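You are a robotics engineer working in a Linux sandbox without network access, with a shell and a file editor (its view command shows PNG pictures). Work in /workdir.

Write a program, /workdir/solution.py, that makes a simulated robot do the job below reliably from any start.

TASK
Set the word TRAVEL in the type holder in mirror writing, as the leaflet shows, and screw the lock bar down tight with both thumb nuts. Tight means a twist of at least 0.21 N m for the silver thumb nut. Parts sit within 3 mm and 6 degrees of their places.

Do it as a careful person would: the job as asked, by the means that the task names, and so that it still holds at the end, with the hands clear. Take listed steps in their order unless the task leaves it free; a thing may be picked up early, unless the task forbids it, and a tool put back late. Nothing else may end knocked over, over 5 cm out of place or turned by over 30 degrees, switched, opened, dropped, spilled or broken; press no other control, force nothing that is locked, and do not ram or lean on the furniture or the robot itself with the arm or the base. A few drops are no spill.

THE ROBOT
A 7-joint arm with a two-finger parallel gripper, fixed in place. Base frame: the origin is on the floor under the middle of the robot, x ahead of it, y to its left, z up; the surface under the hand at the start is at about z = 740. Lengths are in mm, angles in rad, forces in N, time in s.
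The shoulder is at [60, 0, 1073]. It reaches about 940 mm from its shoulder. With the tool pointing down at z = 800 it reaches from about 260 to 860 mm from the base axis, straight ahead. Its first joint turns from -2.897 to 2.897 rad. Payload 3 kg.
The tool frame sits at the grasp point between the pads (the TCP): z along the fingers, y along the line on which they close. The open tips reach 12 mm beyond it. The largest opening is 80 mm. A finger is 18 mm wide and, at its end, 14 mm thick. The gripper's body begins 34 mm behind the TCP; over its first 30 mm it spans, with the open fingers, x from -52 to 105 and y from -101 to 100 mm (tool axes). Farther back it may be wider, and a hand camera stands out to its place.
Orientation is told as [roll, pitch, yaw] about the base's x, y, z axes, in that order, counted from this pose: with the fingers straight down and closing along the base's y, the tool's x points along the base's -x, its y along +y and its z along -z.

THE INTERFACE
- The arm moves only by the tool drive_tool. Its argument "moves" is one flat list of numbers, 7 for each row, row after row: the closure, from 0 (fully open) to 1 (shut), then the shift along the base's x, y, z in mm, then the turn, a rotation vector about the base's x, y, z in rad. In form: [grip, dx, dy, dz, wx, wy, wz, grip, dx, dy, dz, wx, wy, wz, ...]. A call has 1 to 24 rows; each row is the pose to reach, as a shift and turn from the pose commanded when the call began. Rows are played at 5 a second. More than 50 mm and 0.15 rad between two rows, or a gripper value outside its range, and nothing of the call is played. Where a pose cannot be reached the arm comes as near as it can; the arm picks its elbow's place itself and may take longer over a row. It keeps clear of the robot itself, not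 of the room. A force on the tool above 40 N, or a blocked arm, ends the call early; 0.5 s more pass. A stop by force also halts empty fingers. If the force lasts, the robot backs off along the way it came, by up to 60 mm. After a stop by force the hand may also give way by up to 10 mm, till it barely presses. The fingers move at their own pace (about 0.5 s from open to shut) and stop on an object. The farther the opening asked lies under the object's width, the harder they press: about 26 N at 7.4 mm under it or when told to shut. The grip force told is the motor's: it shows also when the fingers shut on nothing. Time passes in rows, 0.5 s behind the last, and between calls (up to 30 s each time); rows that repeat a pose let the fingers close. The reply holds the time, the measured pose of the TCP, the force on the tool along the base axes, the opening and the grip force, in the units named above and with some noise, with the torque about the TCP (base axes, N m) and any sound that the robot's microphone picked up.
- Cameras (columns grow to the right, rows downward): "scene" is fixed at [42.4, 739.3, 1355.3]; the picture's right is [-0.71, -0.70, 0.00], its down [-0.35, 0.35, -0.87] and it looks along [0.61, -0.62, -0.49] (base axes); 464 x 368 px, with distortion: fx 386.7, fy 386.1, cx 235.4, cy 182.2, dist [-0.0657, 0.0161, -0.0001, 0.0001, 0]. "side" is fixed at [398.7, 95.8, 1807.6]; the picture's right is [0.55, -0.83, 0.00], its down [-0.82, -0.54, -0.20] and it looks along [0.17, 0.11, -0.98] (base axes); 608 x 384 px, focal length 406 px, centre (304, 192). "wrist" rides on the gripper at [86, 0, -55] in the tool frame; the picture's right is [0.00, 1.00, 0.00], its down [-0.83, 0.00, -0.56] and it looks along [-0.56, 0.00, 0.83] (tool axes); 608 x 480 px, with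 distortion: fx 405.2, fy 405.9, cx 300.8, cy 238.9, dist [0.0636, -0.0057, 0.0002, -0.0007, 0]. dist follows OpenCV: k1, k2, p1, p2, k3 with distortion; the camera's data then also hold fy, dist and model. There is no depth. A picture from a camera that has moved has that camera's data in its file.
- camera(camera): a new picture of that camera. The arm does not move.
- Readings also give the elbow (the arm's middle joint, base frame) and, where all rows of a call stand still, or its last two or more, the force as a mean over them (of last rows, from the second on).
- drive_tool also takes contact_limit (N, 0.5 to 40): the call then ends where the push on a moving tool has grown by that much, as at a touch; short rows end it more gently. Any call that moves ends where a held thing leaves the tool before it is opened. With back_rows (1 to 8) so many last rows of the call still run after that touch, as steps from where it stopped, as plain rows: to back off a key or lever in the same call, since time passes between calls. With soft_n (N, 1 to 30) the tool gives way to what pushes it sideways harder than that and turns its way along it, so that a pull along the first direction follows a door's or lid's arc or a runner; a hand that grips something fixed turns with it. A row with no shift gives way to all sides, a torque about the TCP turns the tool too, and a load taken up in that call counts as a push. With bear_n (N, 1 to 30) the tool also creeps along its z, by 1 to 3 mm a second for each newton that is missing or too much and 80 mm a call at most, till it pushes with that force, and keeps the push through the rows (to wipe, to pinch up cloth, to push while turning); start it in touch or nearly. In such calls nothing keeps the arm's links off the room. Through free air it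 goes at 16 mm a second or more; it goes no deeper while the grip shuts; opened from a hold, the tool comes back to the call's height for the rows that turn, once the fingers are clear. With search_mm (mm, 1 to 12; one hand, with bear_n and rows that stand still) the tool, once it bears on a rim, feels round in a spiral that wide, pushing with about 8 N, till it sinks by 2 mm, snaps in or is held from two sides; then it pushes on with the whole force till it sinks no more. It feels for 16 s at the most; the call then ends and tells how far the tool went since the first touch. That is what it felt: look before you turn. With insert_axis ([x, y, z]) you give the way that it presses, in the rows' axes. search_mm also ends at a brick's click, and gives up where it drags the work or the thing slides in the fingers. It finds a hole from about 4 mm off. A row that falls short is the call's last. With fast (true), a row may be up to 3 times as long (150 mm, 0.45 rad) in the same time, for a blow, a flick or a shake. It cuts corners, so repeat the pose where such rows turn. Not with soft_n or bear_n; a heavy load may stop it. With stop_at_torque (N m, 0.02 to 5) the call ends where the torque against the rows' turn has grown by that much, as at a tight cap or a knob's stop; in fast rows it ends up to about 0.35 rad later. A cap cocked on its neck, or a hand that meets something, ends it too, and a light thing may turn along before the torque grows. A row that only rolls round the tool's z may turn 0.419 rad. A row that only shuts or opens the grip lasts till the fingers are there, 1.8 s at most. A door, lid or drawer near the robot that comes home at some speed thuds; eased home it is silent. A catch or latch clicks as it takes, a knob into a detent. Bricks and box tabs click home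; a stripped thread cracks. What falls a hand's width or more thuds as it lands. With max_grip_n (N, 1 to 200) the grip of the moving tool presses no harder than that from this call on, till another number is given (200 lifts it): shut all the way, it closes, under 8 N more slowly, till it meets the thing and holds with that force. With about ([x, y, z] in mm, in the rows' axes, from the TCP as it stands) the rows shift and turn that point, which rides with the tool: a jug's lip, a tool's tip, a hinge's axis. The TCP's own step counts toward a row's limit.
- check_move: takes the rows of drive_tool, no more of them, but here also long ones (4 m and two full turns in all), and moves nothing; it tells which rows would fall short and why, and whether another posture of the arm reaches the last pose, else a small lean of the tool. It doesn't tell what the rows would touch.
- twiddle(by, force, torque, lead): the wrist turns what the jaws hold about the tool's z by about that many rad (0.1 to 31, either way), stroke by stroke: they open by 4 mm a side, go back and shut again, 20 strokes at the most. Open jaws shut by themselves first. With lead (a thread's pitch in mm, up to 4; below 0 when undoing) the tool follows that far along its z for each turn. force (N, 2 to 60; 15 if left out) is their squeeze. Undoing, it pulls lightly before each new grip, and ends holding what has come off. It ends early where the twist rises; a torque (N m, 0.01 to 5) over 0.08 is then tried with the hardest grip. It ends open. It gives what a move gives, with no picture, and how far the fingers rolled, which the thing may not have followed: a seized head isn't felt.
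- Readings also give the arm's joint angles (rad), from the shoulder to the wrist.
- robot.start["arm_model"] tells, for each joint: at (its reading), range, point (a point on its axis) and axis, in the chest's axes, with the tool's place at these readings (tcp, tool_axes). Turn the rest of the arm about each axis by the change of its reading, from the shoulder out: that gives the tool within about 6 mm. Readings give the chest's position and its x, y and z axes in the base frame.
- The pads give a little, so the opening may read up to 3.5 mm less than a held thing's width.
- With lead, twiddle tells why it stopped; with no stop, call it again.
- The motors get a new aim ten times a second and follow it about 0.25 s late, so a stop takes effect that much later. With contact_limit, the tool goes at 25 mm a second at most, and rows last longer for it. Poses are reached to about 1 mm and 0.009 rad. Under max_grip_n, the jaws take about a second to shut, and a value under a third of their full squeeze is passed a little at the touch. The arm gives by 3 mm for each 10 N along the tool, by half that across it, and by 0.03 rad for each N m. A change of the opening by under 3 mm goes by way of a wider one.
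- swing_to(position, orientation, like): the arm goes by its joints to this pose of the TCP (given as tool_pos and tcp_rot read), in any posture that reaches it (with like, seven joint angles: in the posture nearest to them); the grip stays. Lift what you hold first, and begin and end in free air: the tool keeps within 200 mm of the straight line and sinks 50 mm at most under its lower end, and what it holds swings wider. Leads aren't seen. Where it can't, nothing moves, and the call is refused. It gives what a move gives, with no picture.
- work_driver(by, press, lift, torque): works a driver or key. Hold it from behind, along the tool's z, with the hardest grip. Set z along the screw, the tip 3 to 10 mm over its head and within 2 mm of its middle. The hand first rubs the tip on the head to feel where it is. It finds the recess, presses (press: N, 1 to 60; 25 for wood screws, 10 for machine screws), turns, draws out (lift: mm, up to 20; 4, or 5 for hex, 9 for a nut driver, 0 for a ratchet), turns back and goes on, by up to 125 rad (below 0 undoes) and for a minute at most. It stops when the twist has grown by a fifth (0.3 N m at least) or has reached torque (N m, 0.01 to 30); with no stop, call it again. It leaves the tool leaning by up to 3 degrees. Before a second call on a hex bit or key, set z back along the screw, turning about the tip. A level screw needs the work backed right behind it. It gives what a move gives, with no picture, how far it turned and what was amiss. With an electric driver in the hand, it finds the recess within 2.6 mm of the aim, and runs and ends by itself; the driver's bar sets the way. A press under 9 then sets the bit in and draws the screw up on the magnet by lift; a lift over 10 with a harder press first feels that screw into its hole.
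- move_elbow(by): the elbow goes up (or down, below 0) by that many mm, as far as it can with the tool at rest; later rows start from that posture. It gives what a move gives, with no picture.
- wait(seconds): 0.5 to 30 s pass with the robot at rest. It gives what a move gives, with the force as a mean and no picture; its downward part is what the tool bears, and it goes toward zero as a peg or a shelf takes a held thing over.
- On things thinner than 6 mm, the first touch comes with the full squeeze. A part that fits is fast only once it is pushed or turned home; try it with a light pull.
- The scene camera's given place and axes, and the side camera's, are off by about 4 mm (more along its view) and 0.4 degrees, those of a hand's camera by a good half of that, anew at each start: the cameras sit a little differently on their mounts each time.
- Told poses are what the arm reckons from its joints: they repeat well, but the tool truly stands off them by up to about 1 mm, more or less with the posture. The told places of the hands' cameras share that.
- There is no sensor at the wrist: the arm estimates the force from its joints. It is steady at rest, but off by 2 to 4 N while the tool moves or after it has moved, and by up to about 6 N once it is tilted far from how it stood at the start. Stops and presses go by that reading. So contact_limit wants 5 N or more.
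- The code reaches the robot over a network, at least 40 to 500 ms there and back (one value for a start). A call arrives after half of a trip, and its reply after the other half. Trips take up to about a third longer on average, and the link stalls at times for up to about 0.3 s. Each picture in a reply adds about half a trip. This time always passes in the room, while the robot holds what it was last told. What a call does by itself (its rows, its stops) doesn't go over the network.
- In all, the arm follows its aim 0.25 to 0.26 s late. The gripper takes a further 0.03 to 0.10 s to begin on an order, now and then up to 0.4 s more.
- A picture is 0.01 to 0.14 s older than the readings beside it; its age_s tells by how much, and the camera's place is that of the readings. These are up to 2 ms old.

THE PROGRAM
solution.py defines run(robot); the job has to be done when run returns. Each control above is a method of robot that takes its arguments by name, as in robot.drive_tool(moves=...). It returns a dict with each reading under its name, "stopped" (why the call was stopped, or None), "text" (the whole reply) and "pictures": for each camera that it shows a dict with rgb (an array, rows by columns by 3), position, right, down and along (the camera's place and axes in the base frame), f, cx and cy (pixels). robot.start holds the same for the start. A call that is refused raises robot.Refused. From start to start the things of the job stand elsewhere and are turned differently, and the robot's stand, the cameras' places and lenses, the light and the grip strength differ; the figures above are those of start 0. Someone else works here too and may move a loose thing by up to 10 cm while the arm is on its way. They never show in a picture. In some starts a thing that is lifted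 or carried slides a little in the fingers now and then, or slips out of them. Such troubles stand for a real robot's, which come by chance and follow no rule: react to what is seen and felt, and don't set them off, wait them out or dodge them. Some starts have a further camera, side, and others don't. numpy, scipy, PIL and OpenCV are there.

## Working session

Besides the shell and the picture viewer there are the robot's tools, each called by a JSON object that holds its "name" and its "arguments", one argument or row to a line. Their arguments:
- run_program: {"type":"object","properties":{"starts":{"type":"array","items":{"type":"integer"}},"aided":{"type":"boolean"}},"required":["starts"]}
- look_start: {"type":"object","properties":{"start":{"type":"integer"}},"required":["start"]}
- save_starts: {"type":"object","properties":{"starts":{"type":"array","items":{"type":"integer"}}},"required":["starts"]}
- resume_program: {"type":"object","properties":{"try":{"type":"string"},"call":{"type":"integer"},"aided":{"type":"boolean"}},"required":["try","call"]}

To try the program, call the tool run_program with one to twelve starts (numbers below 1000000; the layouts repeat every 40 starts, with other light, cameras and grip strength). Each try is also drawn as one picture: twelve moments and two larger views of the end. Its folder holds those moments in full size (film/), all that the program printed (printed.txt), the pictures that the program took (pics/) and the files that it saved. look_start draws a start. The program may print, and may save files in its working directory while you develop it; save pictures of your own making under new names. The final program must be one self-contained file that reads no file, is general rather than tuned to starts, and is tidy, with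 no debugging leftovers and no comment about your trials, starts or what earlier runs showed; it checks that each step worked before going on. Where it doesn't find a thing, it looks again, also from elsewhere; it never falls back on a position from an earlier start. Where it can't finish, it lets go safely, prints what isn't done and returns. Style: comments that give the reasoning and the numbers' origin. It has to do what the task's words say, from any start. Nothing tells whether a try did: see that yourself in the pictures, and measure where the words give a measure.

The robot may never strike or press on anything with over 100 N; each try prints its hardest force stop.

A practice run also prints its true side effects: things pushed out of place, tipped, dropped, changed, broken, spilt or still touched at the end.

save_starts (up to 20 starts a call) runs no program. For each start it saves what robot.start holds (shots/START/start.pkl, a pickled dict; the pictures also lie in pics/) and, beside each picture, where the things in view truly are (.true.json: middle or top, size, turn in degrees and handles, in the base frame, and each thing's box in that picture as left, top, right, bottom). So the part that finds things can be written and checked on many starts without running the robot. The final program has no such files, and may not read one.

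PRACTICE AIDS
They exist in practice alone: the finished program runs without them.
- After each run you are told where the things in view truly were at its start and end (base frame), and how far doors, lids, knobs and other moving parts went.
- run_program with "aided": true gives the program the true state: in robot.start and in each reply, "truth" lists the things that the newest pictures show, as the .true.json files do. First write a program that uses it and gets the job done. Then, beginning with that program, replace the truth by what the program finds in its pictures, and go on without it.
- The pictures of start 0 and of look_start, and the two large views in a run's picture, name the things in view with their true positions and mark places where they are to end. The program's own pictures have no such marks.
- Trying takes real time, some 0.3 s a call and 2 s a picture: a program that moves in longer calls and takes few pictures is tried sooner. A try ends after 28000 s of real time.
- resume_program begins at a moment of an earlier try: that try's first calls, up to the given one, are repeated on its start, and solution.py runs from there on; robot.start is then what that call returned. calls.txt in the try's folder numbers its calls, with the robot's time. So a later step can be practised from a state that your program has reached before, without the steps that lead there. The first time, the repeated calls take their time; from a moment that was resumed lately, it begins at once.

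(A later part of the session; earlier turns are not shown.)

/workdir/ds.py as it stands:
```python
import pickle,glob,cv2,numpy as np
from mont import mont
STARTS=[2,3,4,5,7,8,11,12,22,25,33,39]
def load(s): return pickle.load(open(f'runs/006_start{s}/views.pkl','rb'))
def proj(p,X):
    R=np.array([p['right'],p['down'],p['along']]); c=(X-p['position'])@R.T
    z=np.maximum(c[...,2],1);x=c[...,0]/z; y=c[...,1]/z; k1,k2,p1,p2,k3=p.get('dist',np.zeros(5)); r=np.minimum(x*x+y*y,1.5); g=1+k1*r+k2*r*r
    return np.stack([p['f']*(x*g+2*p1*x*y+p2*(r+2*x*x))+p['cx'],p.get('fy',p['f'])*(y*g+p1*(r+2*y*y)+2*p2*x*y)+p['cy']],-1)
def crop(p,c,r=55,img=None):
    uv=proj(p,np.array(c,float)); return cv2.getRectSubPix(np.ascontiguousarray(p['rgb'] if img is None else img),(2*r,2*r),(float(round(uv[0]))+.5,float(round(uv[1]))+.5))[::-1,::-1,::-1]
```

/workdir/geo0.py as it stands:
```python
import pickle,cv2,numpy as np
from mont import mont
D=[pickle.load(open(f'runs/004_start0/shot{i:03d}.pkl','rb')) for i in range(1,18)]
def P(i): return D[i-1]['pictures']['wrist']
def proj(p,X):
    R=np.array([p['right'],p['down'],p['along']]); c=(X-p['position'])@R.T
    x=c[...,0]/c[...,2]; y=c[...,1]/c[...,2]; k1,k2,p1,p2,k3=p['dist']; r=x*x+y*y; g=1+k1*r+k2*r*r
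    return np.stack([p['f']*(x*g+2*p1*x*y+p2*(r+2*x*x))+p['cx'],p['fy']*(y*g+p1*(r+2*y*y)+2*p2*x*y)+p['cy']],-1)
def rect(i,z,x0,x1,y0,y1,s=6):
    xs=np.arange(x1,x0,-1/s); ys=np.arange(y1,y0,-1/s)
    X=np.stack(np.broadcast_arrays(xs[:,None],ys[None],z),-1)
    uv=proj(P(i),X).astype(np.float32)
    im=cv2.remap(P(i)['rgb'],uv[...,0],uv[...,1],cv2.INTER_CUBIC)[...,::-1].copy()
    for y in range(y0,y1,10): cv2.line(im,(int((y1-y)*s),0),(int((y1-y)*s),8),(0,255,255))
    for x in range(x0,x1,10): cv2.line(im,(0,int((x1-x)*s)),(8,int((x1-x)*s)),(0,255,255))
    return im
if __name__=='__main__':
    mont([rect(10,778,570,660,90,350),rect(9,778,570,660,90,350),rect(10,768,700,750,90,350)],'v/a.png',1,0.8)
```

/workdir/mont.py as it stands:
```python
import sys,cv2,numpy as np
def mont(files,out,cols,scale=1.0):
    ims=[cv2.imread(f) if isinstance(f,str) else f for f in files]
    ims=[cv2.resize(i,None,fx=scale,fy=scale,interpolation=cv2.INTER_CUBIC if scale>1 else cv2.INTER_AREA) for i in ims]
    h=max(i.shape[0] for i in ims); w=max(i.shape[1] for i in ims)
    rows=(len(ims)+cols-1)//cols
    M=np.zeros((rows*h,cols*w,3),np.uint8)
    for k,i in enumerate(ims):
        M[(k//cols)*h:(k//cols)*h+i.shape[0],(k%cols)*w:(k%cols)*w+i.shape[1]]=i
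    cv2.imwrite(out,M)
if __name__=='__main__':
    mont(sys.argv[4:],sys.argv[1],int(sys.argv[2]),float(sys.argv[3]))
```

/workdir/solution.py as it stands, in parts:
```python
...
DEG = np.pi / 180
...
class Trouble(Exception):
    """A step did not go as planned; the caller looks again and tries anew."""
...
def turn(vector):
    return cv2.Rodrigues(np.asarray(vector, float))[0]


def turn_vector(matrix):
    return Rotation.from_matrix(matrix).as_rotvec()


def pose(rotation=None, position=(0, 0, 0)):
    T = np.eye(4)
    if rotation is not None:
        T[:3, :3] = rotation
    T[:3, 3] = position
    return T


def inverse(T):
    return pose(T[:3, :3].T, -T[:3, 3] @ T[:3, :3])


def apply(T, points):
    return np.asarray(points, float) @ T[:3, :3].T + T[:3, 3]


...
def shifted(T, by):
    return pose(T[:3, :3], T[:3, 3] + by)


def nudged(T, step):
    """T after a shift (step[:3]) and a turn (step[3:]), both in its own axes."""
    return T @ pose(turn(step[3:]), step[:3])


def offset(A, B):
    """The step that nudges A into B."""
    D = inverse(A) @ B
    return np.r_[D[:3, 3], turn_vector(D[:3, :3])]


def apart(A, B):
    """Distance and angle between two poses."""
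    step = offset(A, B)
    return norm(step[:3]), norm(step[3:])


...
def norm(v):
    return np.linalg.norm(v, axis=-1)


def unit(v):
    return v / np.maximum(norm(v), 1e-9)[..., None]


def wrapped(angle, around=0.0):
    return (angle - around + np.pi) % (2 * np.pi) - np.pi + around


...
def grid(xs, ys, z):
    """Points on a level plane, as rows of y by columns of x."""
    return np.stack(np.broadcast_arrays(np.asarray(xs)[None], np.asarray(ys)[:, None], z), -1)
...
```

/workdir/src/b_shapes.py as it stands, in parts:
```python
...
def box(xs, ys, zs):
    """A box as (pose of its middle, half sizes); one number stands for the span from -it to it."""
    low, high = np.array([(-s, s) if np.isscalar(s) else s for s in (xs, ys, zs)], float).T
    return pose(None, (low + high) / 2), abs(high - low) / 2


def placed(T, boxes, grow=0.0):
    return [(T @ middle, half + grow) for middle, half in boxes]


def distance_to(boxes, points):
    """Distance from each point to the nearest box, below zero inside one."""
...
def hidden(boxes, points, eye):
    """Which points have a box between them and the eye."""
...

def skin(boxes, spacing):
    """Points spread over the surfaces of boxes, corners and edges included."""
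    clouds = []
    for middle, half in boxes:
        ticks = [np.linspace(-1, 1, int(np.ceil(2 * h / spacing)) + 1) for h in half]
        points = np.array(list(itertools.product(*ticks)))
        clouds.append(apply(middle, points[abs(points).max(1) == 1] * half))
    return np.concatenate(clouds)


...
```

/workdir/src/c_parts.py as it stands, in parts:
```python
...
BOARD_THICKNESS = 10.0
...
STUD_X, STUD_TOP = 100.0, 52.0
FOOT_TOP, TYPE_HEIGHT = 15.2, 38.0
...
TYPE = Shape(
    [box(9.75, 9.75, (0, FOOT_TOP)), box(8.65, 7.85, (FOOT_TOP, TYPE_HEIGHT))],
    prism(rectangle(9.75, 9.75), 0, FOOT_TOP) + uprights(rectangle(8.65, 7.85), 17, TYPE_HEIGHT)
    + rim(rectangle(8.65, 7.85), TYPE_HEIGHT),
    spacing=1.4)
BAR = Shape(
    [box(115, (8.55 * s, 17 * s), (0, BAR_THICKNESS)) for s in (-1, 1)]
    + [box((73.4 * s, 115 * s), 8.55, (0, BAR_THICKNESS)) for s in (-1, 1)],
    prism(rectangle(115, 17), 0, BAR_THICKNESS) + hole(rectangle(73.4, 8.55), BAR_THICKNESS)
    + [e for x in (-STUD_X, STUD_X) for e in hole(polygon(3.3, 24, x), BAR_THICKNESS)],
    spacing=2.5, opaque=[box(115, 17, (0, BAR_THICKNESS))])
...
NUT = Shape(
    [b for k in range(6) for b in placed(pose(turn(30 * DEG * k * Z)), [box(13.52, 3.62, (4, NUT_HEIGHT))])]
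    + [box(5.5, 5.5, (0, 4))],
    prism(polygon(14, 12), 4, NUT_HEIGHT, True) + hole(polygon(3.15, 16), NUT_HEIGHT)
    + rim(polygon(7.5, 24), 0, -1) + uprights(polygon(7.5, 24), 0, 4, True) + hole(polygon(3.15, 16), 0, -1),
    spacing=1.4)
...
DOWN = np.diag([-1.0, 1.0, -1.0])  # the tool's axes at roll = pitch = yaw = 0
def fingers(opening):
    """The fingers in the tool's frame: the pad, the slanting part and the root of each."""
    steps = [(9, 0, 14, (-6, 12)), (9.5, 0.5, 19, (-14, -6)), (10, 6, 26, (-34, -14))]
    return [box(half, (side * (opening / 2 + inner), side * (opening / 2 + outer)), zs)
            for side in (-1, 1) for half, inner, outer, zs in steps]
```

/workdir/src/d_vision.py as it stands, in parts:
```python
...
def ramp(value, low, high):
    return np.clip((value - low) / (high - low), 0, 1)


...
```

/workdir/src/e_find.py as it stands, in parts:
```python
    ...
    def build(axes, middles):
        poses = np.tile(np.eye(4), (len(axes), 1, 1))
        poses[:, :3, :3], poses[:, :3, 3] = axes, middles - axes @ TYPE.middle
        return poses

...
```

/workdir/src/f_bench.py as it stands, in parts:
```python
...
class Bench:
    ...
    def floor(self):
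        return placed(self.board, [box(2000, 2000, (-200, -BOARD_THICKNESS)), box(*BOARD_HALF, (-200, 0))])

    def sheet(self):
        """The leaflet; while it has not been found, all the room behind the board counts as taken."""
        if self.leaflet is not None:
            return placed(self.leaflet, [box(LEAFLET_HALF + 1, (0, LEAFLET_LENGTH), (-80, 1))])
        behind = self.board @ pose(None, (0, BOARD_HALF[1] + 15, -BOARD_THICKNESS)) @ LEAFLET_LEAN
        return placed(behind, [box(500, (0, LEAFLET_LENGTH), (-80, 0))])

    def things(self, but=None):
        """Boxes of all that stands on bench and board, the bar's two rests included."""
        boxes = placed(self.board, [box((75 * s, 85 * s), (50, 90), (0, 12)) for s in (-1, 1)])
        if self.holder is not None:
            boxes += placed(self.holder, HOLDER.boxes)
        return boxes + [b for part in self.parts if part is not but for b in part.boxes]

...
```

View /workdir/start0/pics/000_scene.png

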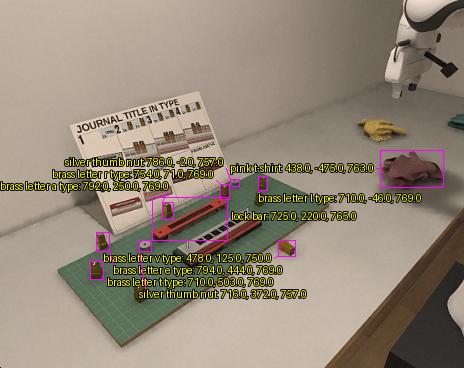

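```bash
cd /workdir && head -c 5000 summ.txt; echo; python3 -c "
import pickle,numpy as np
d=pickle.load(open('shots/0/start.pkl','rb'))
print({k:v for k,v in d.items() if k not in('pictures','text')})
"; cat base.py; ls runs | tail -30
```

```text
stopped None
text time: 0.0
tool_pos: [418.5, -245.7, 1082.5]
tcp_rot: [0.0, 0.0, 0.0]
ft_force: [0.0, 0.0, 0.0]
torque: [0.0, 0.0, 0.0]
gripper_width: 80.0
grasp_force: 0.0
joint angles: [0.208, -0.48, -0.737, 2.4, -0.349, 1.134, -0.316]
elbow: [-18.1, -72.9, 1380.9]
chest position: [-0.1, 0.1, 1072.9]
chest axes: [[1.0, 0.0, 0.0], [0.0, 1.0, 0.0], [0.0, 0.0, 1.0]]
time 0.0
tool_pos [418.5, -245.7, 1082.5]
tcp_rot [0.0, 0.0, 0.0]
ft_force [0.0, 0.0, 0.0]
torque [0.0, 0.0, 0.0]
gripper_width 80.0
grasp_force 0.0
joint angles [0.208, -0.48, -0.737, 2.4, -0.349, 1.134, -0.316]
elbow [-18.1, -72.9, 1380.9]
chest position [-0.1, 0.1, 1072.9]
chest axes [[1.0, 0.0, 0.0], [0.0, 1.0, 0.0], [0.0, 0.0, 1.0]]
arm_model {'at': [0.20804, -0.48049, -0.73618, 2.39983, -0.34872, 1.13464, -0.3166], 'range': [[-2.86234, 2.86234], [-1.72788, 1.72788], [-2.86234, 2.86234], [0.10472, 3.03687], [-2.86234, 2.86234], [-0.57596, 3.12414], [-3.64774, 2.07694]], 'point': [[60.0, 0.0, 0.0], [60.0, 0.0, 0.0], [-82.9, -30.2, 280.2], [-18.4, -73.2, 308.5], [334.7, -218.4, 216.5], [334.7, -218.4, 216.5], [418.4, -245.7, 109.5]], 'axis': [[0.0, 0.0, 1.0], [-0.2065, 0.9784, 0.0], [-0.4523, -0.0954, 0.8868], [0.4296, 0.848, 0.3104], [0.8615, -0.2818, -0.4224], [0.3112, 0.9503, 0.0007], [0.0003, 0.0006, -1.0]], 'slides': [False, False, False, False, False, False, False], 'tcp': [418.4, -245.7, 9.5], 'tool_axes': [[-1.0, -0.0001, -0.0003], [-0.0001, 1.0, 0.0006], [0.0003, 0.0006, -1.0]]}
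== 0 [418.5, -245.7, 1082.5] [0.0, 0.0, 0.0] ['scene', 'wrist', 'side'] [-0.1, 0.1, 1072.9] [  42.4  739.3 1355.3]
    brass letter a type [792, 250, 769] [20.0, 20.0, 38.0] -177.0 0
    brass letter e type [794, 444, 769] [20.0, 20.0, 38.0] -8.0 0
    brass letter l type [710, -46, 769] [20.0, 20.0, 38.0] -63.0 0
    brass letter r type [754, 71, 769] [20.0, 20.0, 38.0] -175.0 0
    brass letter t type [710, 503, 769] [20.0, 20.0, 38.0] -132.0 0
    brass letter v type [478, 125, 750] [20.0, 20.0, 38.0] 176.0 91
    lock bar [725, 220, 765] [230.0, 34.0, 6.0] -90.0 0
    pink t-shirt [438, -475, 763] None None None
    silver thumb nut [716, 372, 757] [28.0, 28.0, 14.0] 150.0 0
    silver thumb nut [786, -2, 757] [28.0, 28.0, 14.0] -173.0 0
== 1 [438.0, -165.2, 1076.7] [0.0, 0.0, 0.0] ['scene', 'wrist', 'side'] [-0.1, -0.1, 1073.0] [  28.9  728.5 1824.5]
    brass letter a type [566, 160, 769] [20.0, 20.0, 38.0] -99.0 0
    brass letter e type [741, 491, 769] [20.0, 20.0, 38.0] -81.0 0
    brass letter f type [705, -20, 769] [20.0, 20.0, 38.0] -90.0 0
    brass letter l type [616, -146, 769] [20.0, 20.0, 38.0] 175.0 0
    brass letter r type [838, 208, 769] [20.0, 20.0, 38.0] -22.0 0
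    brass letter t type [724, 315, 769] [20.0, 20.0, 38.0] 102.0 0
    brass letter v type [585, 118, 769] [20.0, 20.0, 38.0] 137.0 0
    lock bar [775, 170, 765] [230.0, 34.0, 6.0] -90.0 0
    silver thumb nut [605, 376, 757] [28.0, 28.0, 14.0] -158.0 0
    silver thumb nut [796, -98, 757] [28.0, 28.0, 14.0] 34.0 0
== 2 [392.2, 285.8, 1025.9] [0.0, 0.0, 0.0] ['scene', 'wrist', 'side'] [-0.0, -0.3, 1073.0] [ 359.3 -494.2 1326.9]
    brass letter a type [542, -70, 759] [20.0, 20.0, 38.0] -8.0 0
    brass letter e type [822, 35, 769] [20.0, 20.0, 38.0] -9.0 0
    brass letter k type [635, 370, 769] [20.0, 20.0, 38.0] -90.0 0
    brass letter l type [863, -57, 758] [20.0, 20.0, 38.0] -91.0 59
    brass letter r type [841, -20, 769] [20.0, 20.0, 38.0] -137.0 0
    brass letter t type [787, 309, 769] [20.0, 20.0, 38.0] -15.0 0
    brass letter v type [697, 487, 750] [20.0, 20.0, 38.0] 93.0 91
    lock bar [775, 120, 765] [230.0, 34.0, 6.0] -90.0 0
    silver thumb nut [583, 66, 757] [28.0, 28.0, 14.0] -98.0 0
    silver thumb nut [633, -112, 757] [28.0, 28.0, 14.0] 140.0 0
    type holder [665, 120, 776] [240.0, 70.0, 52.0] -90.0 0
== 3 [472.4, -106.1, 1052.6] [0.0, 0.0, 0.0] ['scene', 'wrist', 'side'] [-0.0, 0.2, 1073.0] [ 229.2  654.2 1327.2]
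    brass letter a type [516, -3, 769] [20.0, 20.0, 38.0] 95.0 0
    brass letter e type [722, 324, 769] [20.0, 20.0, 38.0] 58.0 0
    brass letter f type [655, -120, 769] [20.0, 20.0, 38.0] -90.0 0
    brass letter l type [732, -163, 769] [20.0, 20.0, 38.0] 121.0 0
    brass letter r type [478, -94, 750] [20.0, 20.0, 38.0] -31.0 93
    brass letter t type [629, 260, 769] [20.0, 20.0, 38.0] 14.0 0
    brass letter v type [623, 313, 769] [20.0, 20.0, 38.0] 151.0 0
    green project board [655, 70, 751] [680.0, 280.0, 22.0] -90.0 0
    lock bar [725, 70, 765] [230.0, 34.0, 6.0] -90.0 0
    silver thumb nut [503, -223, 749] [28.0, 28.0, 14.0] -20.0 20
    silver thumb nut [505, 175, 749] [28.0, 28.0, 14.0] 38.0 22
    type holder [615, 70, 776] [240.0, 70.0, 52.0] -90.0 0
== 4 [511.8, -11.9, 1020.0] [0.0, 0.0, -0.002] ['scene', 'wrist', 'side'] [-0.1, 0.1, 1073.0] [ 281.6 -670.9 1443.8]
    brass letter a type [576, 99, 769] [20.0, 20.0, 38.0] 112.0 0
    brass letter e type [812, 288, 769] [20.0, 20.0, 38.0] 138.0 0
    brass letter f type [705,
{'stopped': None, 'time': 0.0, 'tool_pos': [418.5, -245.7, 1082.5], 'tcp_rot': [0.0, 0.0, 0.0], 'ft_force': [0.0, 0.0, 0.0], 'torque': [0.0, 0.0, 0.0], 'gripper_width': 80.0, 'grasp_force': 0.0, 'joint angles': [0.208, -0.48, -0.737, 2.4, -0.349, 1.134, -0.316], 'elbow': [-18.1, -72.9, 1380.9], 'chest position': [-0.1, 0.1, 1072.9], 'chest axes': [[1.0, 0.0, 0.0], [0.0, 1.0, 0.0], [0.0, 0.0, 1.0]], 'arm_model': {'at': [0.20804, -0.48049, -0.73618, 2.39983, -0.34872, 1.13464, -0.3166], 'range': [[-2.86234, 2.86234], [-1.72788, 1.72788], [-2.86234, 2.86234], [0.10472, 3.03687], [-2.86234, 2.86234], [-0.57596, 3.12414], [-3.64774, 2.07694]], 'point': [[60.0, 0.0, 0.0], [60.0, 0.0, 0.0], [-82.9, -30.2, 280.2], [-18.4, -73.2, 308.5], [334.7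, -218.4, 216.5], [334.7, -218.4, 216.5], [418.4, -245.7, 109.5]], 'axis': [[0.0, 0.0, 1.0], [-0.2065, 0.9784, 0.0], [-0.4523, -0.0954, 0.8868], [0.4296, 0.848, 0.3104], [0.8615, -0.2818, -0.4224], [0.3112, 0.9503, 0.0007], [0.0003, 0.0006, -1.0]], 'slides': [False, False, False, False, False, False, False], 'tcp': [418.4, -245.7, 9.5], 'tool_axes': [[-1.0, -0.0001, -0.0003], [-0.0001, 1.0, 0.0006], [0.0003, 0.0006, -1.0]]}}
import numpy as np, cv2, pickle, json
from scipy.spatial.transform import Rotation as Rot
R0=np.diag([-1.,1.,-1.])
def rz(a): return Rot.from_rotvec([0,0,a]).as_matrix()
def ry(a): return Rot.from_rotvec([0,a,0]).as_matrix()
def rx(a): return Rot.from_rotvec([a,0,0]).as_matrix()
class Arm:
    def __init__(s,robot):
        s.r=robot; s.grip=0.0; s.upd(robot.start); s.cp=s.p.copy(); s.cR=s.R.copy(); s.n=0
    def upd(s,d):
        s.d=d; s.p=np.array(d['tool_pos'],float); s.R=Rot.from_euler('xyz',d['tcp_rot']).as_matrix()@R0
        return d
    def go(s,p,R=None,grip=None,step=40,astep=0.14,**kw):
        if R is None: R=s.cR
        if grip is not None: s.grip=grip
        p=np.array(p,float)
        dp=p-s.cp; w=Rot.from_matrix(R@s.cR.T).as_rotvec()
        n=int(max(1,np.ceil(np.linalg.norm(dp)/step),np.ceil(np.linalg.norm(w)/astep)))
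        done=0
        while done<n:
            k=min(24,n-done); rows=[]
            for i in range(1,k+1): rows+=[s.grip,*(dp*i/n),*(w*i/n)]
            d=s.upd(s.r.drive_tool(moves=[float(x) for x in rows],**kw)); done+=k
            if d['stopped']:
                print('STOP',d['text']); s.cp=s.p.copy(); s.cR=s.R.copy(); return d
        s.cp=p; s.cR=R
        return d
    def pic(s,cam='wrist'):
        d=s.r.camera(camera=cam); s.n+=1; d["last"]=s.d
        pickle.dump(d,open(f'shot{s.n:03d}.pkl','wb'))
        return d
003_start0
004_start0
005_start0
006_start11
006_start12
006_start2
006_start22
006_start25
006_start3
006_start33
006_start39
006_start4
006_start5
006_start7
006_start8
```

```bash
cd /workdir && cat h.py | head -40; ls runs runs/003_start0 runs/004_start0 runs/005_start0 runs/006_start2 runs/006_start2/film | head -120
```

```text
import pickle,cv2,numpy as np
from mont import mont
from geo0 import proj
from base import *
D=[pickle.load(open(f'runs/005_start0/shot{i:03d}.pkl','rb')) for i in range(1,11)]
out=[]
for i,ax in zip(range(4),(0,1,1,0)):
    d=D[i]; p=np.array(d['last']['tool_pos']); R=Rot.from_euler('xyz',d['last']['tcp_rot']).as_matrix()@R0
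    s=2.5; u=np.arange(-140,140,1/s); v=np.arange(-200,30,1/s)
    X=p+u[None,:,None]*R[:,ax]+v[:,None,None]*R[:,2]
    uv=proj(d['pictures']['scene'],X).astype(np.float32)
    im=cv2.remap(d['pictures']['scene']['rgb'],uv[...,0],uv[...,1],cv2.INTER_CUBIC)[...,::-1].copy()
    for a in range(-140,140,20):
        for b in range(-200,30,20): cv2.circle(im,(int((a+140)*s),int((b+200)*s)),2 if a*b==0 else 1,(0,0,255),-1)
    out.append(im)
mont(out,'v/a.png',2)
mont([d['pictures']['wrist']['rgb'][::-1,::-1,::-1][:160] for d in D[4:]],'v/b.png',2)
runs:
003_start0
004_start0
005_start0
006_start11
006_start12
006_start2
006_start22
006_start25
006_start3
006_start33
006_start39
006_start4
006_start5
006_start7
006_start8

runs/003_start0:
calls.txt
film
film.png
pics
printed.txt
solution.py

runs/004_start0:
calls.txt
film
film.png
pics
printed.txt
shot001.pkl
shot002.pkl
shot003.pkl
shot004.pkl
shot005.pkl
shot006.pkl
shot007.pkl
shot008.pkl
shot009.pkl
shot010.pkl
shot011.pkl
shot012.pkl
shot013.pkl
shot014.pkl
shot015.pkl
shot016.pkl
shot017.pkl
solution.py

runs/005_start0:
calls.txt
film
film.png
pics
printed.txt
shot001.pkl
shot002.pkl
shot003.pkl
shot004.pkl
shot005.pkl
shot006.pkl
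shot007.pkl
shot008.pkl
shot009.pkl
shot010.pkl
solution.py

runs/006_start2:
calls.txt
film
film.png
pics
printed.txt
solution.py
views.pkl

runs/006_start2/film:
00_0s.png
01_8s.png
02_17s.png
03_29s.png
04_34s.png
05_40s.png
06_45s.png
07_52s.png
08_58s.png
09_70s.png
10_78s.png
11_78s.png
```

```bash
cd /workdir && python3 h.py >/dev/null 2>&1; python3 -c "
import cv2
im=cv2.imread('v/a.png'); print(im.shape); cv2.imwrite('v/a2.png',cv2.resize(im,None,fx=.7,fy=.7,interpolation=cv2.INTER_AREA))"
```

```text
(1150, 1400, 3)
```

View /workdir/v/a2.png

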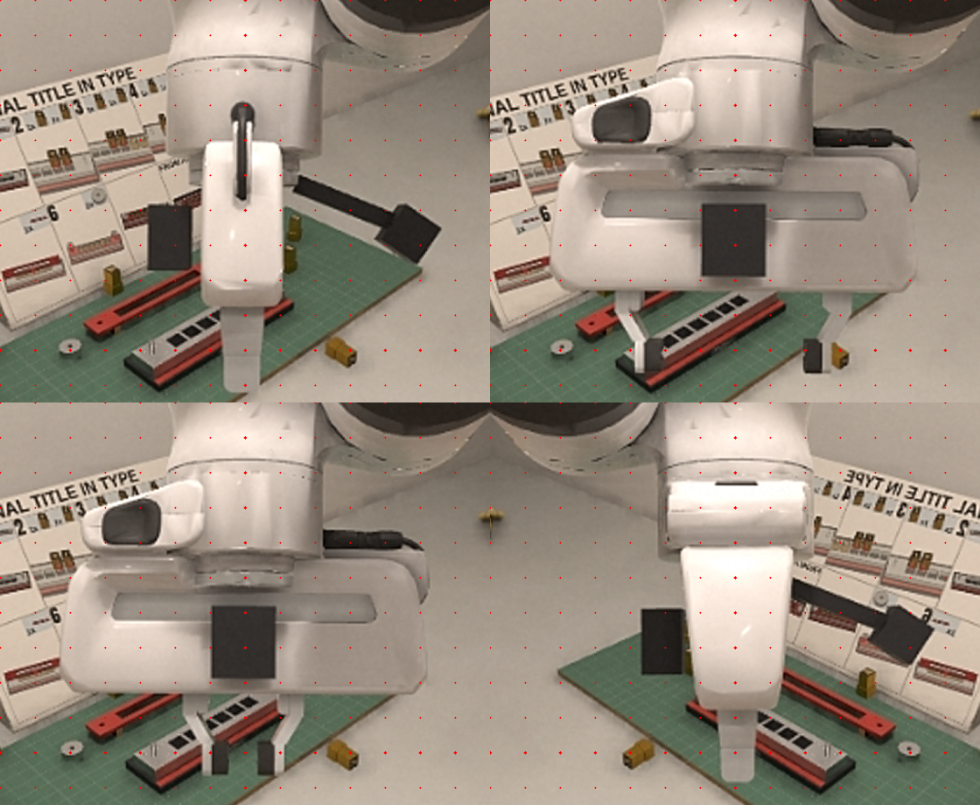

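```bash
cd /workdir && python3 mont.py v/a.png 3 1.0 runs/006_start2/film/0[1-9]*.png
```

```text
(no output)
```

View /workdir/v/a.png

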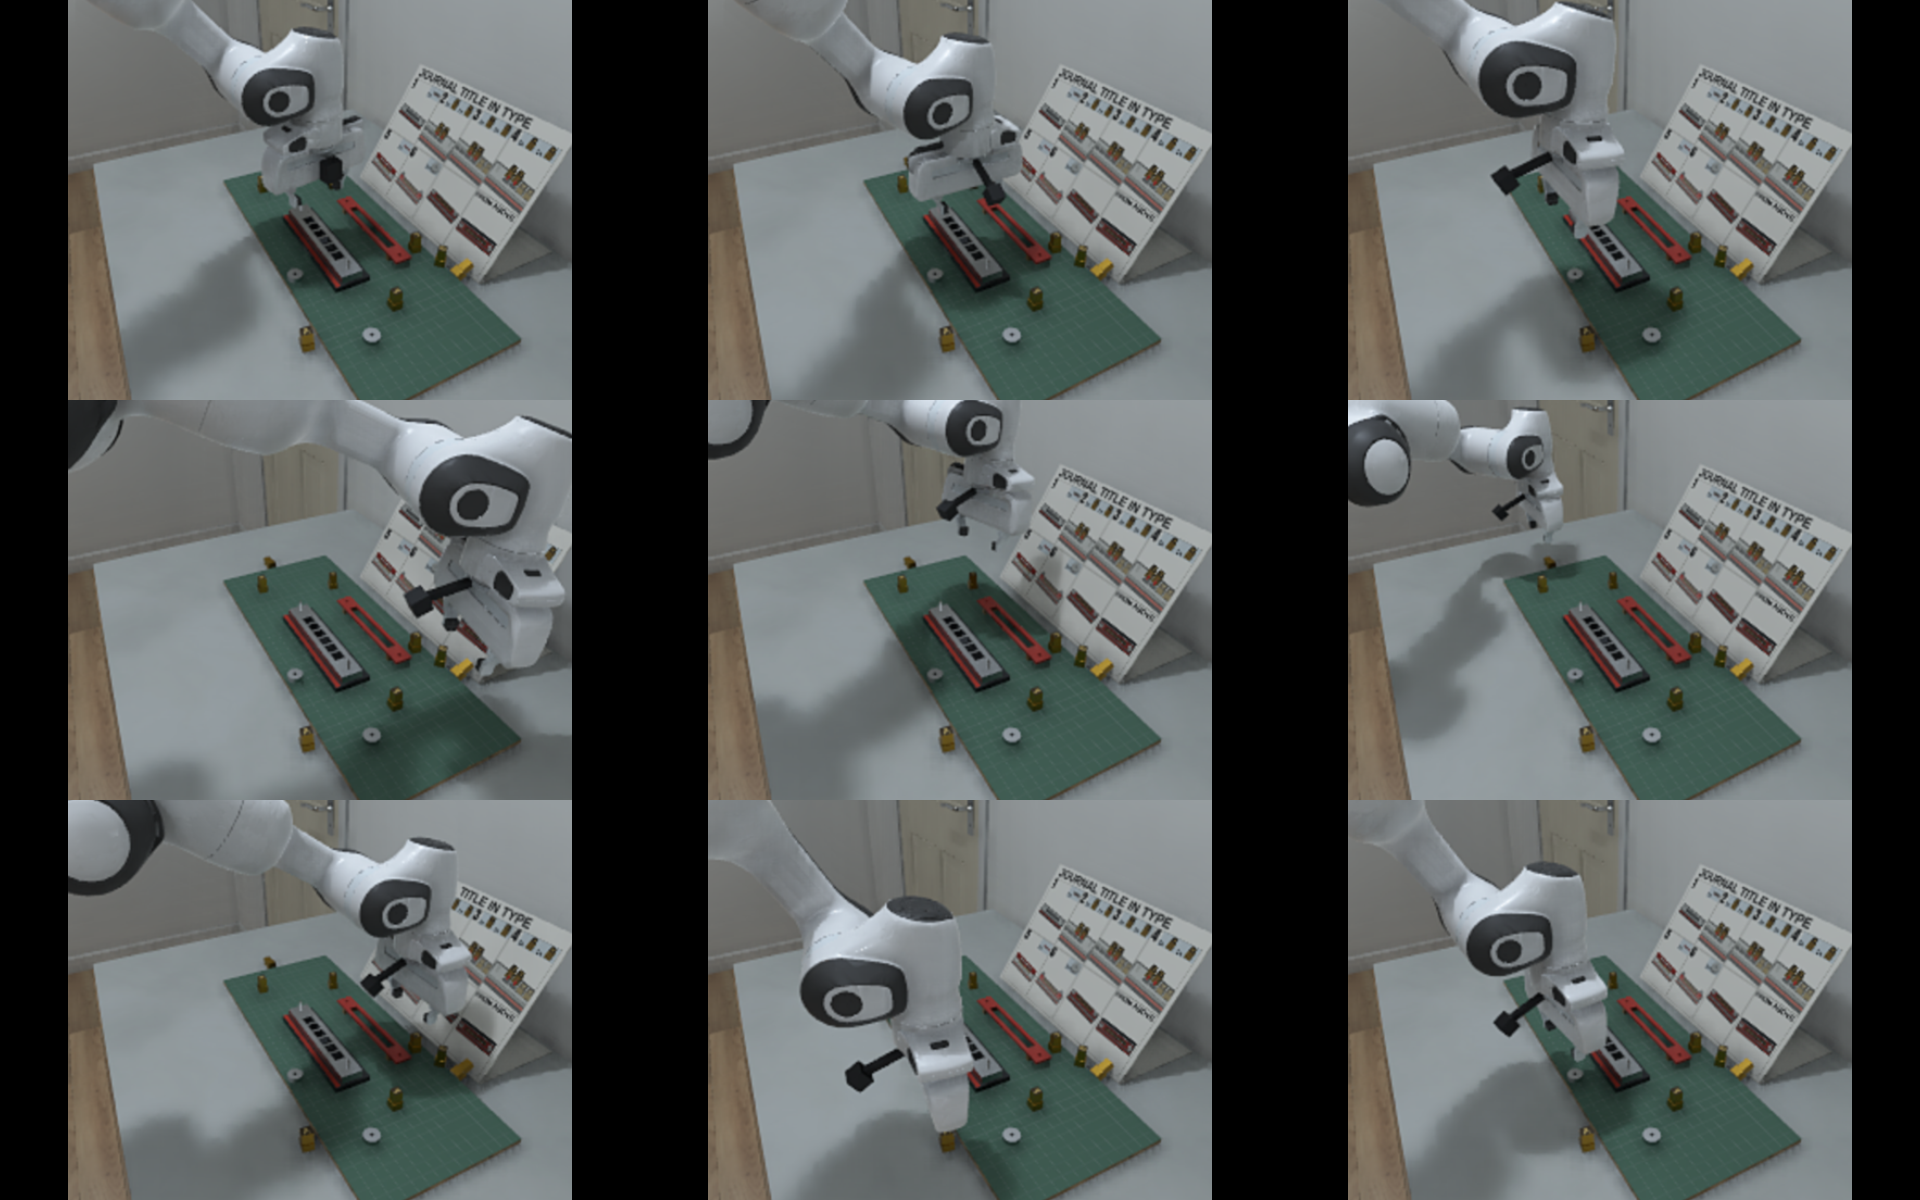

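```bash
cd /workdir
python3 - <<'E'
s=open('src/b_shapes.py').read()
s=s.replace('''def skin(boxes, spacing):''','''def stacked(boxes):
    return tuple(np.array(column) for column in zip(*boxes))


def clearances(frames, halves, obstacles, enough=15.0):
    """For each row of boxes, the gap to the nearest obstacle, by the separating axis test."""
    halves = np.broadcast_to(halves, frames.shape[:2] + (3,))
    middles, radii = frames[..., :3, 3].copy(), norm(halves)
    gaps = np.full(frames.shape[:2], enough)
    for middle, half in obstacles:
        near = (distance_to([(middle, half)], middles) - radii < enough) & (gaps.min(1, keepdims=True) > 0)
        seen = inverse(middle) @ frames[near]
        own = seen[:, :3, :3].transpose(0, 2, 1)
        crossed = unit(np.cross(own[:, :, None], np.eye(3)).reshape(-1, 9, 3))
        axes = np.concatenate([own, np.broadcast_to(np.eye(3), own.shape), crossed], 1)
        along = abs(axes @ seen[:, :3])
        split = along[..., 3] - (along[..., :3] * halves[near][:, None]).sum(2) - abs(axes) @ half
        gaps[near] = np.minimum(gaps[near], split.max(1))
    return gaps.min(1)


def room(poses, boxes, obstacles, enough=15.0):
    """The clearance of one set of boxes at each of many poses."""
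    frames, halves = stacked(boxes)
    return clearances(np.reshape(poses, (-1, 1, 4, 4)) @ frames, halves, obstacles, enough)


def skin(boxes, spacing):''')
open('src/b_shapes.py','w').write(s)
s=open('src/c_parts.py').read()
s+='''

# Body, rear box, camera, its stalk and the wrist, measured in the scene camera, with 2.5 mm to spare.
HAND_BODY = placed(np.eye(4), [box((-25, 22), 102, (-110, -34)), box((-55, -25), 17, (-83, -46)),
                               (pose(turn(-34 * DEG * Y), (94, 0, -66)), np.array([13, 14, 13])),
                               box((22, 85), 6, (-100, -68)), box(25, 102, (-155, -110)),
                               box(50, 50, (-290, -110))], 2.5)


def hand(opening):
    return fingers(opening) + HAND_BODY
'''
open('src/c_parts.py','w').write(s)
E
cat > src/g_arm.py <<'E'


# ---------------------------------------------------------------- the arm

# Link lengths, from the joints' axes in the arm's model.
UPPER_ARM, FOREARM, FOREARM_KINK, WRIST_BACK, WRIST_ASIDE = 326.6, 392.8, 0.21, 207.0, 88.0
WIDE_OPEN = 80.0


class Arm:
    """Moves the tool and keeps its last readings."""

    def __init__(self, robot):
        self.robot = robot
        model = robot.start["arm_model"]
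        self.shoulder = np.add(robot.start["chest position"], model["point"][0])
        self.roll_range = np.array(model["range"][6])
        self.note(robot.start)
        self.closure = float(np.clip(1 - self.opening / WIDE_OPEN, 0, 1))

    def note(self, reply):
        self.T = pose(Rotation.from_euler("xyz", reply["tcp_rot"]).as_matrix() @ DOWN, reply["tool_pos"])
        self.opening = reply["gripper_width"]
        return reply

    def outward(self, position, z):
        """The way from the shoulder to the wrist's end, split into its parts along and across the tool."""
        way = position - WRIST_BACK * z - self.shoulder
        along = (way * z).sum(-1)
        return along, way - along[..., None] * z

    def posture(self, poses):
        """The span from shoulder to wrist and the last two joints' angles, with the elbow up."""
        x, y, z, position = np.moveaxis(poses[..., :3, :], -1, 0)
        along, out = self.outward(position, z)
        across = norm(out) - WRIST_ASIDE
        span = np.hypot(along, across)
        corner = np.arccos(np.clip((FOREARM ** 2 + span ** 2 - UPPER_ARM ** 2) / (2 * FOREARM * span), -1, 1))
        roll = wrapped(np.arctan2((out * y).sum(-1), -(out * x).sum(-1)), self.roll_range.mean())
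        return span, np.arctan2(across, along) - corner - FOREARM_KINK, roll

    def strain(self, poses):
        """A cost that grows toward the arm's limits and with the tool's lean; infinite beyond them."""
        span, bend, roll = self.posture(poses)
        spare = np.ptp(self.roll_range) / 2 - abs(roll - self.roll_range.mean())
        lean = np.arccos(np.clip(-poses[..., 2, 2], -1, 1))
        cost = (6 * ramp(span, 685, 715) ** 2 + 2 * ramp(-bend, -0.35, -0.1) + 2 * ramp(-spare, -0.45, -0.2)
                + (lean / (45 * DEG)) ** 2)
        return np.where((span > 280) & (span < 715) & (bend > 0.1) & (spare > 0.2) & (lean < 68 * DEG), cost, np.inf)

    def line(self, A, B, step=35.0):
        """Rows from A to B. The roll goes the way round that the last joint's range allows."""
        first, last = self.posture(np.array([A, B]))[2]
        distance, angle = apart(A, B)
        count = int(max(distance / step, max(angle, abs(last - first) + distance / 600) / 0.1)) + 1
        poses = []
        for share in np.arange(1, count + 1) / count:
            z, position = (A + share * (B - A))[:3, 2:].T
            z, roll = unit(z), first + share * (last - first)
            out = unit(self.outward(position, z)[1])
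            x = -np.cos(roll) * out - np.sin(roll) * np.cross(z, out)
            poses.append(pose(np.c_[x, np.cross(z, x), z], position))
        return poses

    def drive(self, poses, **options):
        """Play poses as rows. Gives the reason if the robot stopped early."""
        start = self.T
        for k in range(0, len(poses), 16):
            rows = [np.r_[self.closure, T[:3, 3] - start[:3, 3], turn_vector(T[:3, :3] @ start[:3, :3].T)]
                    for T in poses[k:k + 16]]
            stopped = self.note(self.robot.drive_tool(moves=np.ravel(rows).tolist(), **options))["stopped"]
            if stopped:
                return stopped
            start = poses[k + len(rows) - 1]
        return None

    def move(self, T, step=35.0, **options):
        return self.drive(self.line(self.T, T, step), **options)

    def trim(self, T, tolerance=0.25):
        """Close in on a pose. Friction in the joints makes full corrections overshoot."""
        for _ in range(5):
            step = offset(self.T, T)
            if norm(step[:3]) < tolerance and norm(step[3:]) < tolerance / 60:
                break
            self.move(nudged(self.T, (1 if norm(step[:3]) > 2 else 0.6) * step), 10)

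    def open_to(self, opening):
        self.closure = float(np.clip(1 - opening / WIDE_OPEN, 0, 1))
        self.drive([self.T] * 2)

    def rest(self):
        return self.note(self.robot.wait(seconds=0.5))
E
cat > src/h_plan.py <<'E'


# ---------------------------------------------------------------- planning

JAW_GAP = 2.0  # the least room between an open pad and the part


class Grasps:
    """Ways to hold a shape: the tool's poses in its frame, widths, costs, and which can put it in place."""

    def __init__(self, rows):
        self.poses, self.widths, self.costs, self.final = map(np.array, zip(*rows))
        frames, self.halves = map(np.array, zip(*[stacked(hand(width + 2 * JAW_GAP)) for width in self.widths]))
        self.frames = self.poses[:, None] @ frames


def from_above(yaw, pitch, aside, height, roll=0):
    """A grasp that closes along y after a yaw, leans by a pitch, and sits aside toward its lean."""
    return (pose(turn(yaw * DEG * Z)) @
            pose(turn(pitch * DEG * Y) @ turn(roll * DEG * X) @ DOWN, (np.copysign(aside, pitch), 0, height)))


def type_grasps():
    rows = []
    for yaw, pitch in itertools.product(range(0, 360, 90), np.arange(-180, 180, 7.5)):
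        # In the holder the neighbours leave room for the fingers only in front and behind.
        if abs(pitch) < 100:
            rows += [(from_above(yaw, pitch, aside, height), 17.3 if yaw % 180 else 15.7, cost,
                      yaw % 180 == 0 and abs(pitch) < 25 and height < 35)
                     for aside, height, cost in ((0, 31.5, 0), (4, 31.5, 0.8), (7.5, 31.5, 1.5), (0, 37, 1.5), (5, 37, 3))]
        if abs(pitch) > 55:
            rows += [(from_above(yaw, pitch, aside, 9), 19.5, 1 + aside / 7, False) for aside in (0, 7)]
    # For a type that is hemmed in: from face to foot, or askew across the stem's corners.
    ends = [pose(turn(way * 90 * DEG * X), (0, 0, TYPE_HEIGHT / 2)) for way in (-1, 1)]
    rows += [(end @ from_above(0, pitch, 0, 0) @ pose(None, (0, 0, -6)), TYPE_HEIGHT, 4, False)
             for end in ends for pitch in range(0, 360, 15)]
    rows += [(from_above(yaw, pitch, 0, 33), 15.7 * abs(np.cos(yaw * DEG)) + 17.3 * abs(np.sin(yaw * DEG)), 8, False)
             for yaw in np.arange(0, 360, 22.5) if yaw % 90 for pitch in range(-30, 31, 15)]
    return Grasps(rows)


def nut_grasps():
    return Grasps([(from_above(yaw, pitch, aside, 9 + rise * np.sign(90 - abs(pitch))), 27.0, cost,
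                    abs(pitch) < 1 and cost == 0)
                   for yaw in range(0, 360, 30) for pitch in np.arange(-180, 180, 7.5)
                   for aside, rise, cost in ((0, 5.5, 0), (0, 9, 1.5), (6, 8, 3))])


def bar_grasps():
    """The fingertips stay near the bar's underside, since the holder is wider than the bar."""
    return Grasps([(pose(None, (along, 0, 0)) @ from_above(yaw, pitch, 0, 10.5 + abs(pitch) / 8, roll), 34.0,
                    (along / 25) ** 2 + (roll / 3) ** 2 + abs(pitch) / 10, True)
                   for yaw in (0, 180) for pitch in range(-20, 21, 10) for roll in range(-6, 7, 3)
                   for along in range(-45, 46, 15)])


GRASPS = {TYPE: type_grasps(), NUT: nut_grasps(), BAR: bar_grasps()}


class Planner:
    """Chooses grasps, spots to regrip on, viewpoints and routes, all clear of the modelled things."""

    def __init__(self, arm, bench):
        self.arm, self.bench = arm, bench
        self.failures = []  # tool poses at which a grip went wrong

    def grasp_costs(self, part, T):
        grasps = GRASPS[part.shape]
        tools = T @ grasps.poses
        costs = self.arm.strain(tools)
        able = np.isfinite(costs)
        around = placed(inverse(T), self.bench.floor() + self.bench.obstacles(part))
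        gaps = clearances(grasps.frames[able], grasps.halves[able], around, 8.0)
        costs[able] += np.where(gaps > 0.5, (2.5 / np.maximum(gaps, 0.5)) ** 2, np.inf)
        for failed in self.failures:
            costs += 3 * ((norm(tools[:, :3, 3] - failed[:3, 3]) < 15)
                          & (abs(tools - failed)[:, :3, :3].max((1, 2)) < 0.2))
        return costs

    def free_spots(self, part):
        """A few level spots on the board or just before it, as far from other things as may be."""
        board, obstacles = self.bench.board, self.bench.obstacles(part)
        xs = np.arange(-300, 301, 20)
        spots = apply(board, np.r_[grid(xs, np.arange(-110, 51, 20), 0),
                                   grid(xs, (-180, -200), -BOARD_THICKNESS)].reshape(-1, 3))
        # The hand can lean farthest at about 570 mm from the shoulder.
        merit = (np.minimum(distance_to(obstacles, spots + 10 * Z), 110)
                 - 0.25 * abs(norm((spots - self.arm.shoulder)[:, :2]) - 570) - 0.02 * norm(spots - part.middle))
        chosen = []
        for _ in range(3):
            chosen.append(spots[merit.argmax()])
            merit[norm(spots - chosen[-1]) < 90] = -np.inf
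        return chosen

    def rests(self, part):
        """Poses in which the part could be set down."""
        sides = [np.eye(3), turn(np.pi * X)] + [turn(90 * DEG * axis) for axis in (X, -X, Y, -Y)]
        poses = []
        for spot, side, yaw in itertools.product(self.free_spots(part), sides[:1 if part.shape is BAR else 6],
                                                 range(0, 360, 30)):
            axes = turn(yaw * DEG * Z) @ side
            lowest = ((part.shape.skin - part.shape.middle) @ axes[2]).min()
            poses.append(pose(axes, spot - axes @ part.shape.middle - lowest * Z))
        return np.array(poses)[room(poses, part.shape.boxes, self.bench.obstacles(part)) > 10]

    def next_move(self, part, goals):
        """The grasp to take now, where to put the part with it, and whether that is one of the goals.

        It is the first step of the cheapest chain of grasps and rests; None if there is no chain.
        """
        grasps, regrip = GRASPS[part.shape], 3.0
        here = self.grasp_costs(part, part.T) + grasps.costs
        at_goals = np.array([self.grasp_costs(part, shifted(T, 4 * Z)) for T in goals])
        at_goals[:, ~grasps.final] = np.inf
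        # A type whose letter has not been read has no goal yet; it is stood up to be read.
        direct = here + at_goals if part.name else np.full_like(at_goals, np.inf)
        totals, places = direct, list(goals)
        if direct.min() > here.min() + regrip + 1:
            rests = self.rests(part)
            table = np.reshape([self.grasp_costs(part, T) for T in rests], (-1, len(here)))
            onward = at_goals.min(0)
            for _ in range(4):
                putting = table + (table + grasps.costs + onward).min(1, keepdims=True) + regrip
                onward = np.r_[at_goals, putting].min(0)
            totals, places = np.r_[direct, here + putting], places + list(rests)
        place, k = np.unravel_index(totals.argmin(), totals.shape)
        return (k, places[place], place < len(goals)) if np.isfinite(totals.min()) else None

    def opening(self, T, width, but):
        """The widest opening round a part that does not bring the fingers close to something else."""
        obstacles = self.bench.floor() + self.bench.obstacles(but)
        openings = width + 2 * np.array([7, 5, 3.5, JAW_GAP])
        gaps = np.array([room(T, hand(opening), obstacles, 3.0)[0] for opening in openings])
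        return openings[np.argmax(gaps > gaps[-1] - 0.1)]

    def viewpoint(self, mount, spot, distance, sight, part=None):
        """A tool pose from which the camera sees a spot, looking as nearly along sight as it can."""
        poses, costs = [], []
        for yaw, pitch, roll in itertools.product(range(0, 360, 15), range(-30, 31, 10), (-15, 0, 15)):
            axes = from_above(yaw, pitch, 0, 0, roll)[:3, :3]
            for farther in (1, 1.25, 1.6):
                poses.append(pose(axes, spot - axes @ apply(mount, farther * distance * Z)))
                costs.append(8 * norm(axes @ mount[:3, 2] - sight) + 6 * farther + abs(roll) / 30)
        poses = np.array(poses)
        costs = costs + self.arm.strain(poses)
        costs[room(poses, hand(WIDE_OPEN), self.bench.floor() + self.bench.obstacles()) < 12] = np.inf
        best = np.argsort(costs)[:150]
        if part is not None:
            points, blockers = apply(part.T, part.shape.skin), self.bench.things(part) + self.bench.sheet()
            costs[best] += [15 * hidden(blockers, points, apply(T, mount[:3, 3])).mean() for T in poses[best]]
        if not np.isfinite(costs[best].min()):
            raise Trouble("the camera cannot be brought to look there")
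        return poses[best[costs[best].argmin()]]

    def route(self, goal, boxes):
        """Rows to a goal: up, across and down, higher or nearer to the robot where that is needed."""
        start, board = self.arm.T, self.bench.board
        obstacles = self.bench.floor() + self.bench.obstacles()
        wanted = min(10.0, room([start, goal], boxes, obstacles).min() - 0.5)
        corners = skin(boxes, np.inf)
        # On the way across, all of the hand passes over the tallest parts, wherever they have been moved.
        across = norm((goal - start)[:2, 3]) > 15 or apart(start, goal)[1] > 10 * DEG
        rises = [max(0.0, board[2, 3] + STUD_TOP + 12 - apply(T, corners)[:, 2].min()) * across for T in (start, goal)]
        for lift, pull in sorted(itertools.product((0, 25, 60, 120, 200), (0, 40, 90, 160)), key=sum):
            first, last = (shifted(T, (rise + lift) * Z) for T, rise in zip((start, goal), rises))
            inward = [shifted(T, pull * unit((self.arm.shoulder - T[:3, 3]) * (1, 1, 0))) for T in (first, last)]
            stations = [start, first, *inward, last, goal]
            rows = [T for A, B in zip(stations, stations[1:]) if not np.allclose(A, B) for T in self.arm.line(A, B)]
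            rows = np.array(rows + [goal])
            span, bend, _ = self.arm.posture(np.r_[[start], rows])
            if (span.max() < max(712, span[0] + 1, span[-1] + 1) and bend.min() > min(0.05, bend[0] - 0.02)
                    and room(rows, boxes, obstacles).min() >= wanted):
                return list(rows)
        raise Trouble("there is no clear way for the hand")
E
python3 - <<'E'
s=open('/workdir/src/b_shapes.py').read()
s=s.replace("ticks = [np.linspace(-1, 1, int(np.ceil(2 * h / spacing)) + 1) for h in half]","ticks = [np.linspace(-1, 1, int(2 * h / spacing) + 2) for h in half]")
open('/workdir/src/b_shapes.py','w').write(s)
E
time python3 -c "
from lib import *
print({k:len(v.poses) for k,v in zip('tnb',GRASPS.values())})
print(json.load(open('shots/2/pics/000_scene.true.json'))['things'][3])
"
```

```text
{'t': 912, 'n': 1728, 'b': 350}
{'name': 'brass letter a type', 'centre': [542.0, -70.0, 759.0], 'size': [20.0, 20.0, 38.0], 'yaw': -8.0, 'tilt': 0, 'foot_top_z': [740.0, 778.0], 'box': [213, 299, 227, 325]}
real	0m0.729s
user	0m0.865s
sys	0m0.043s
```

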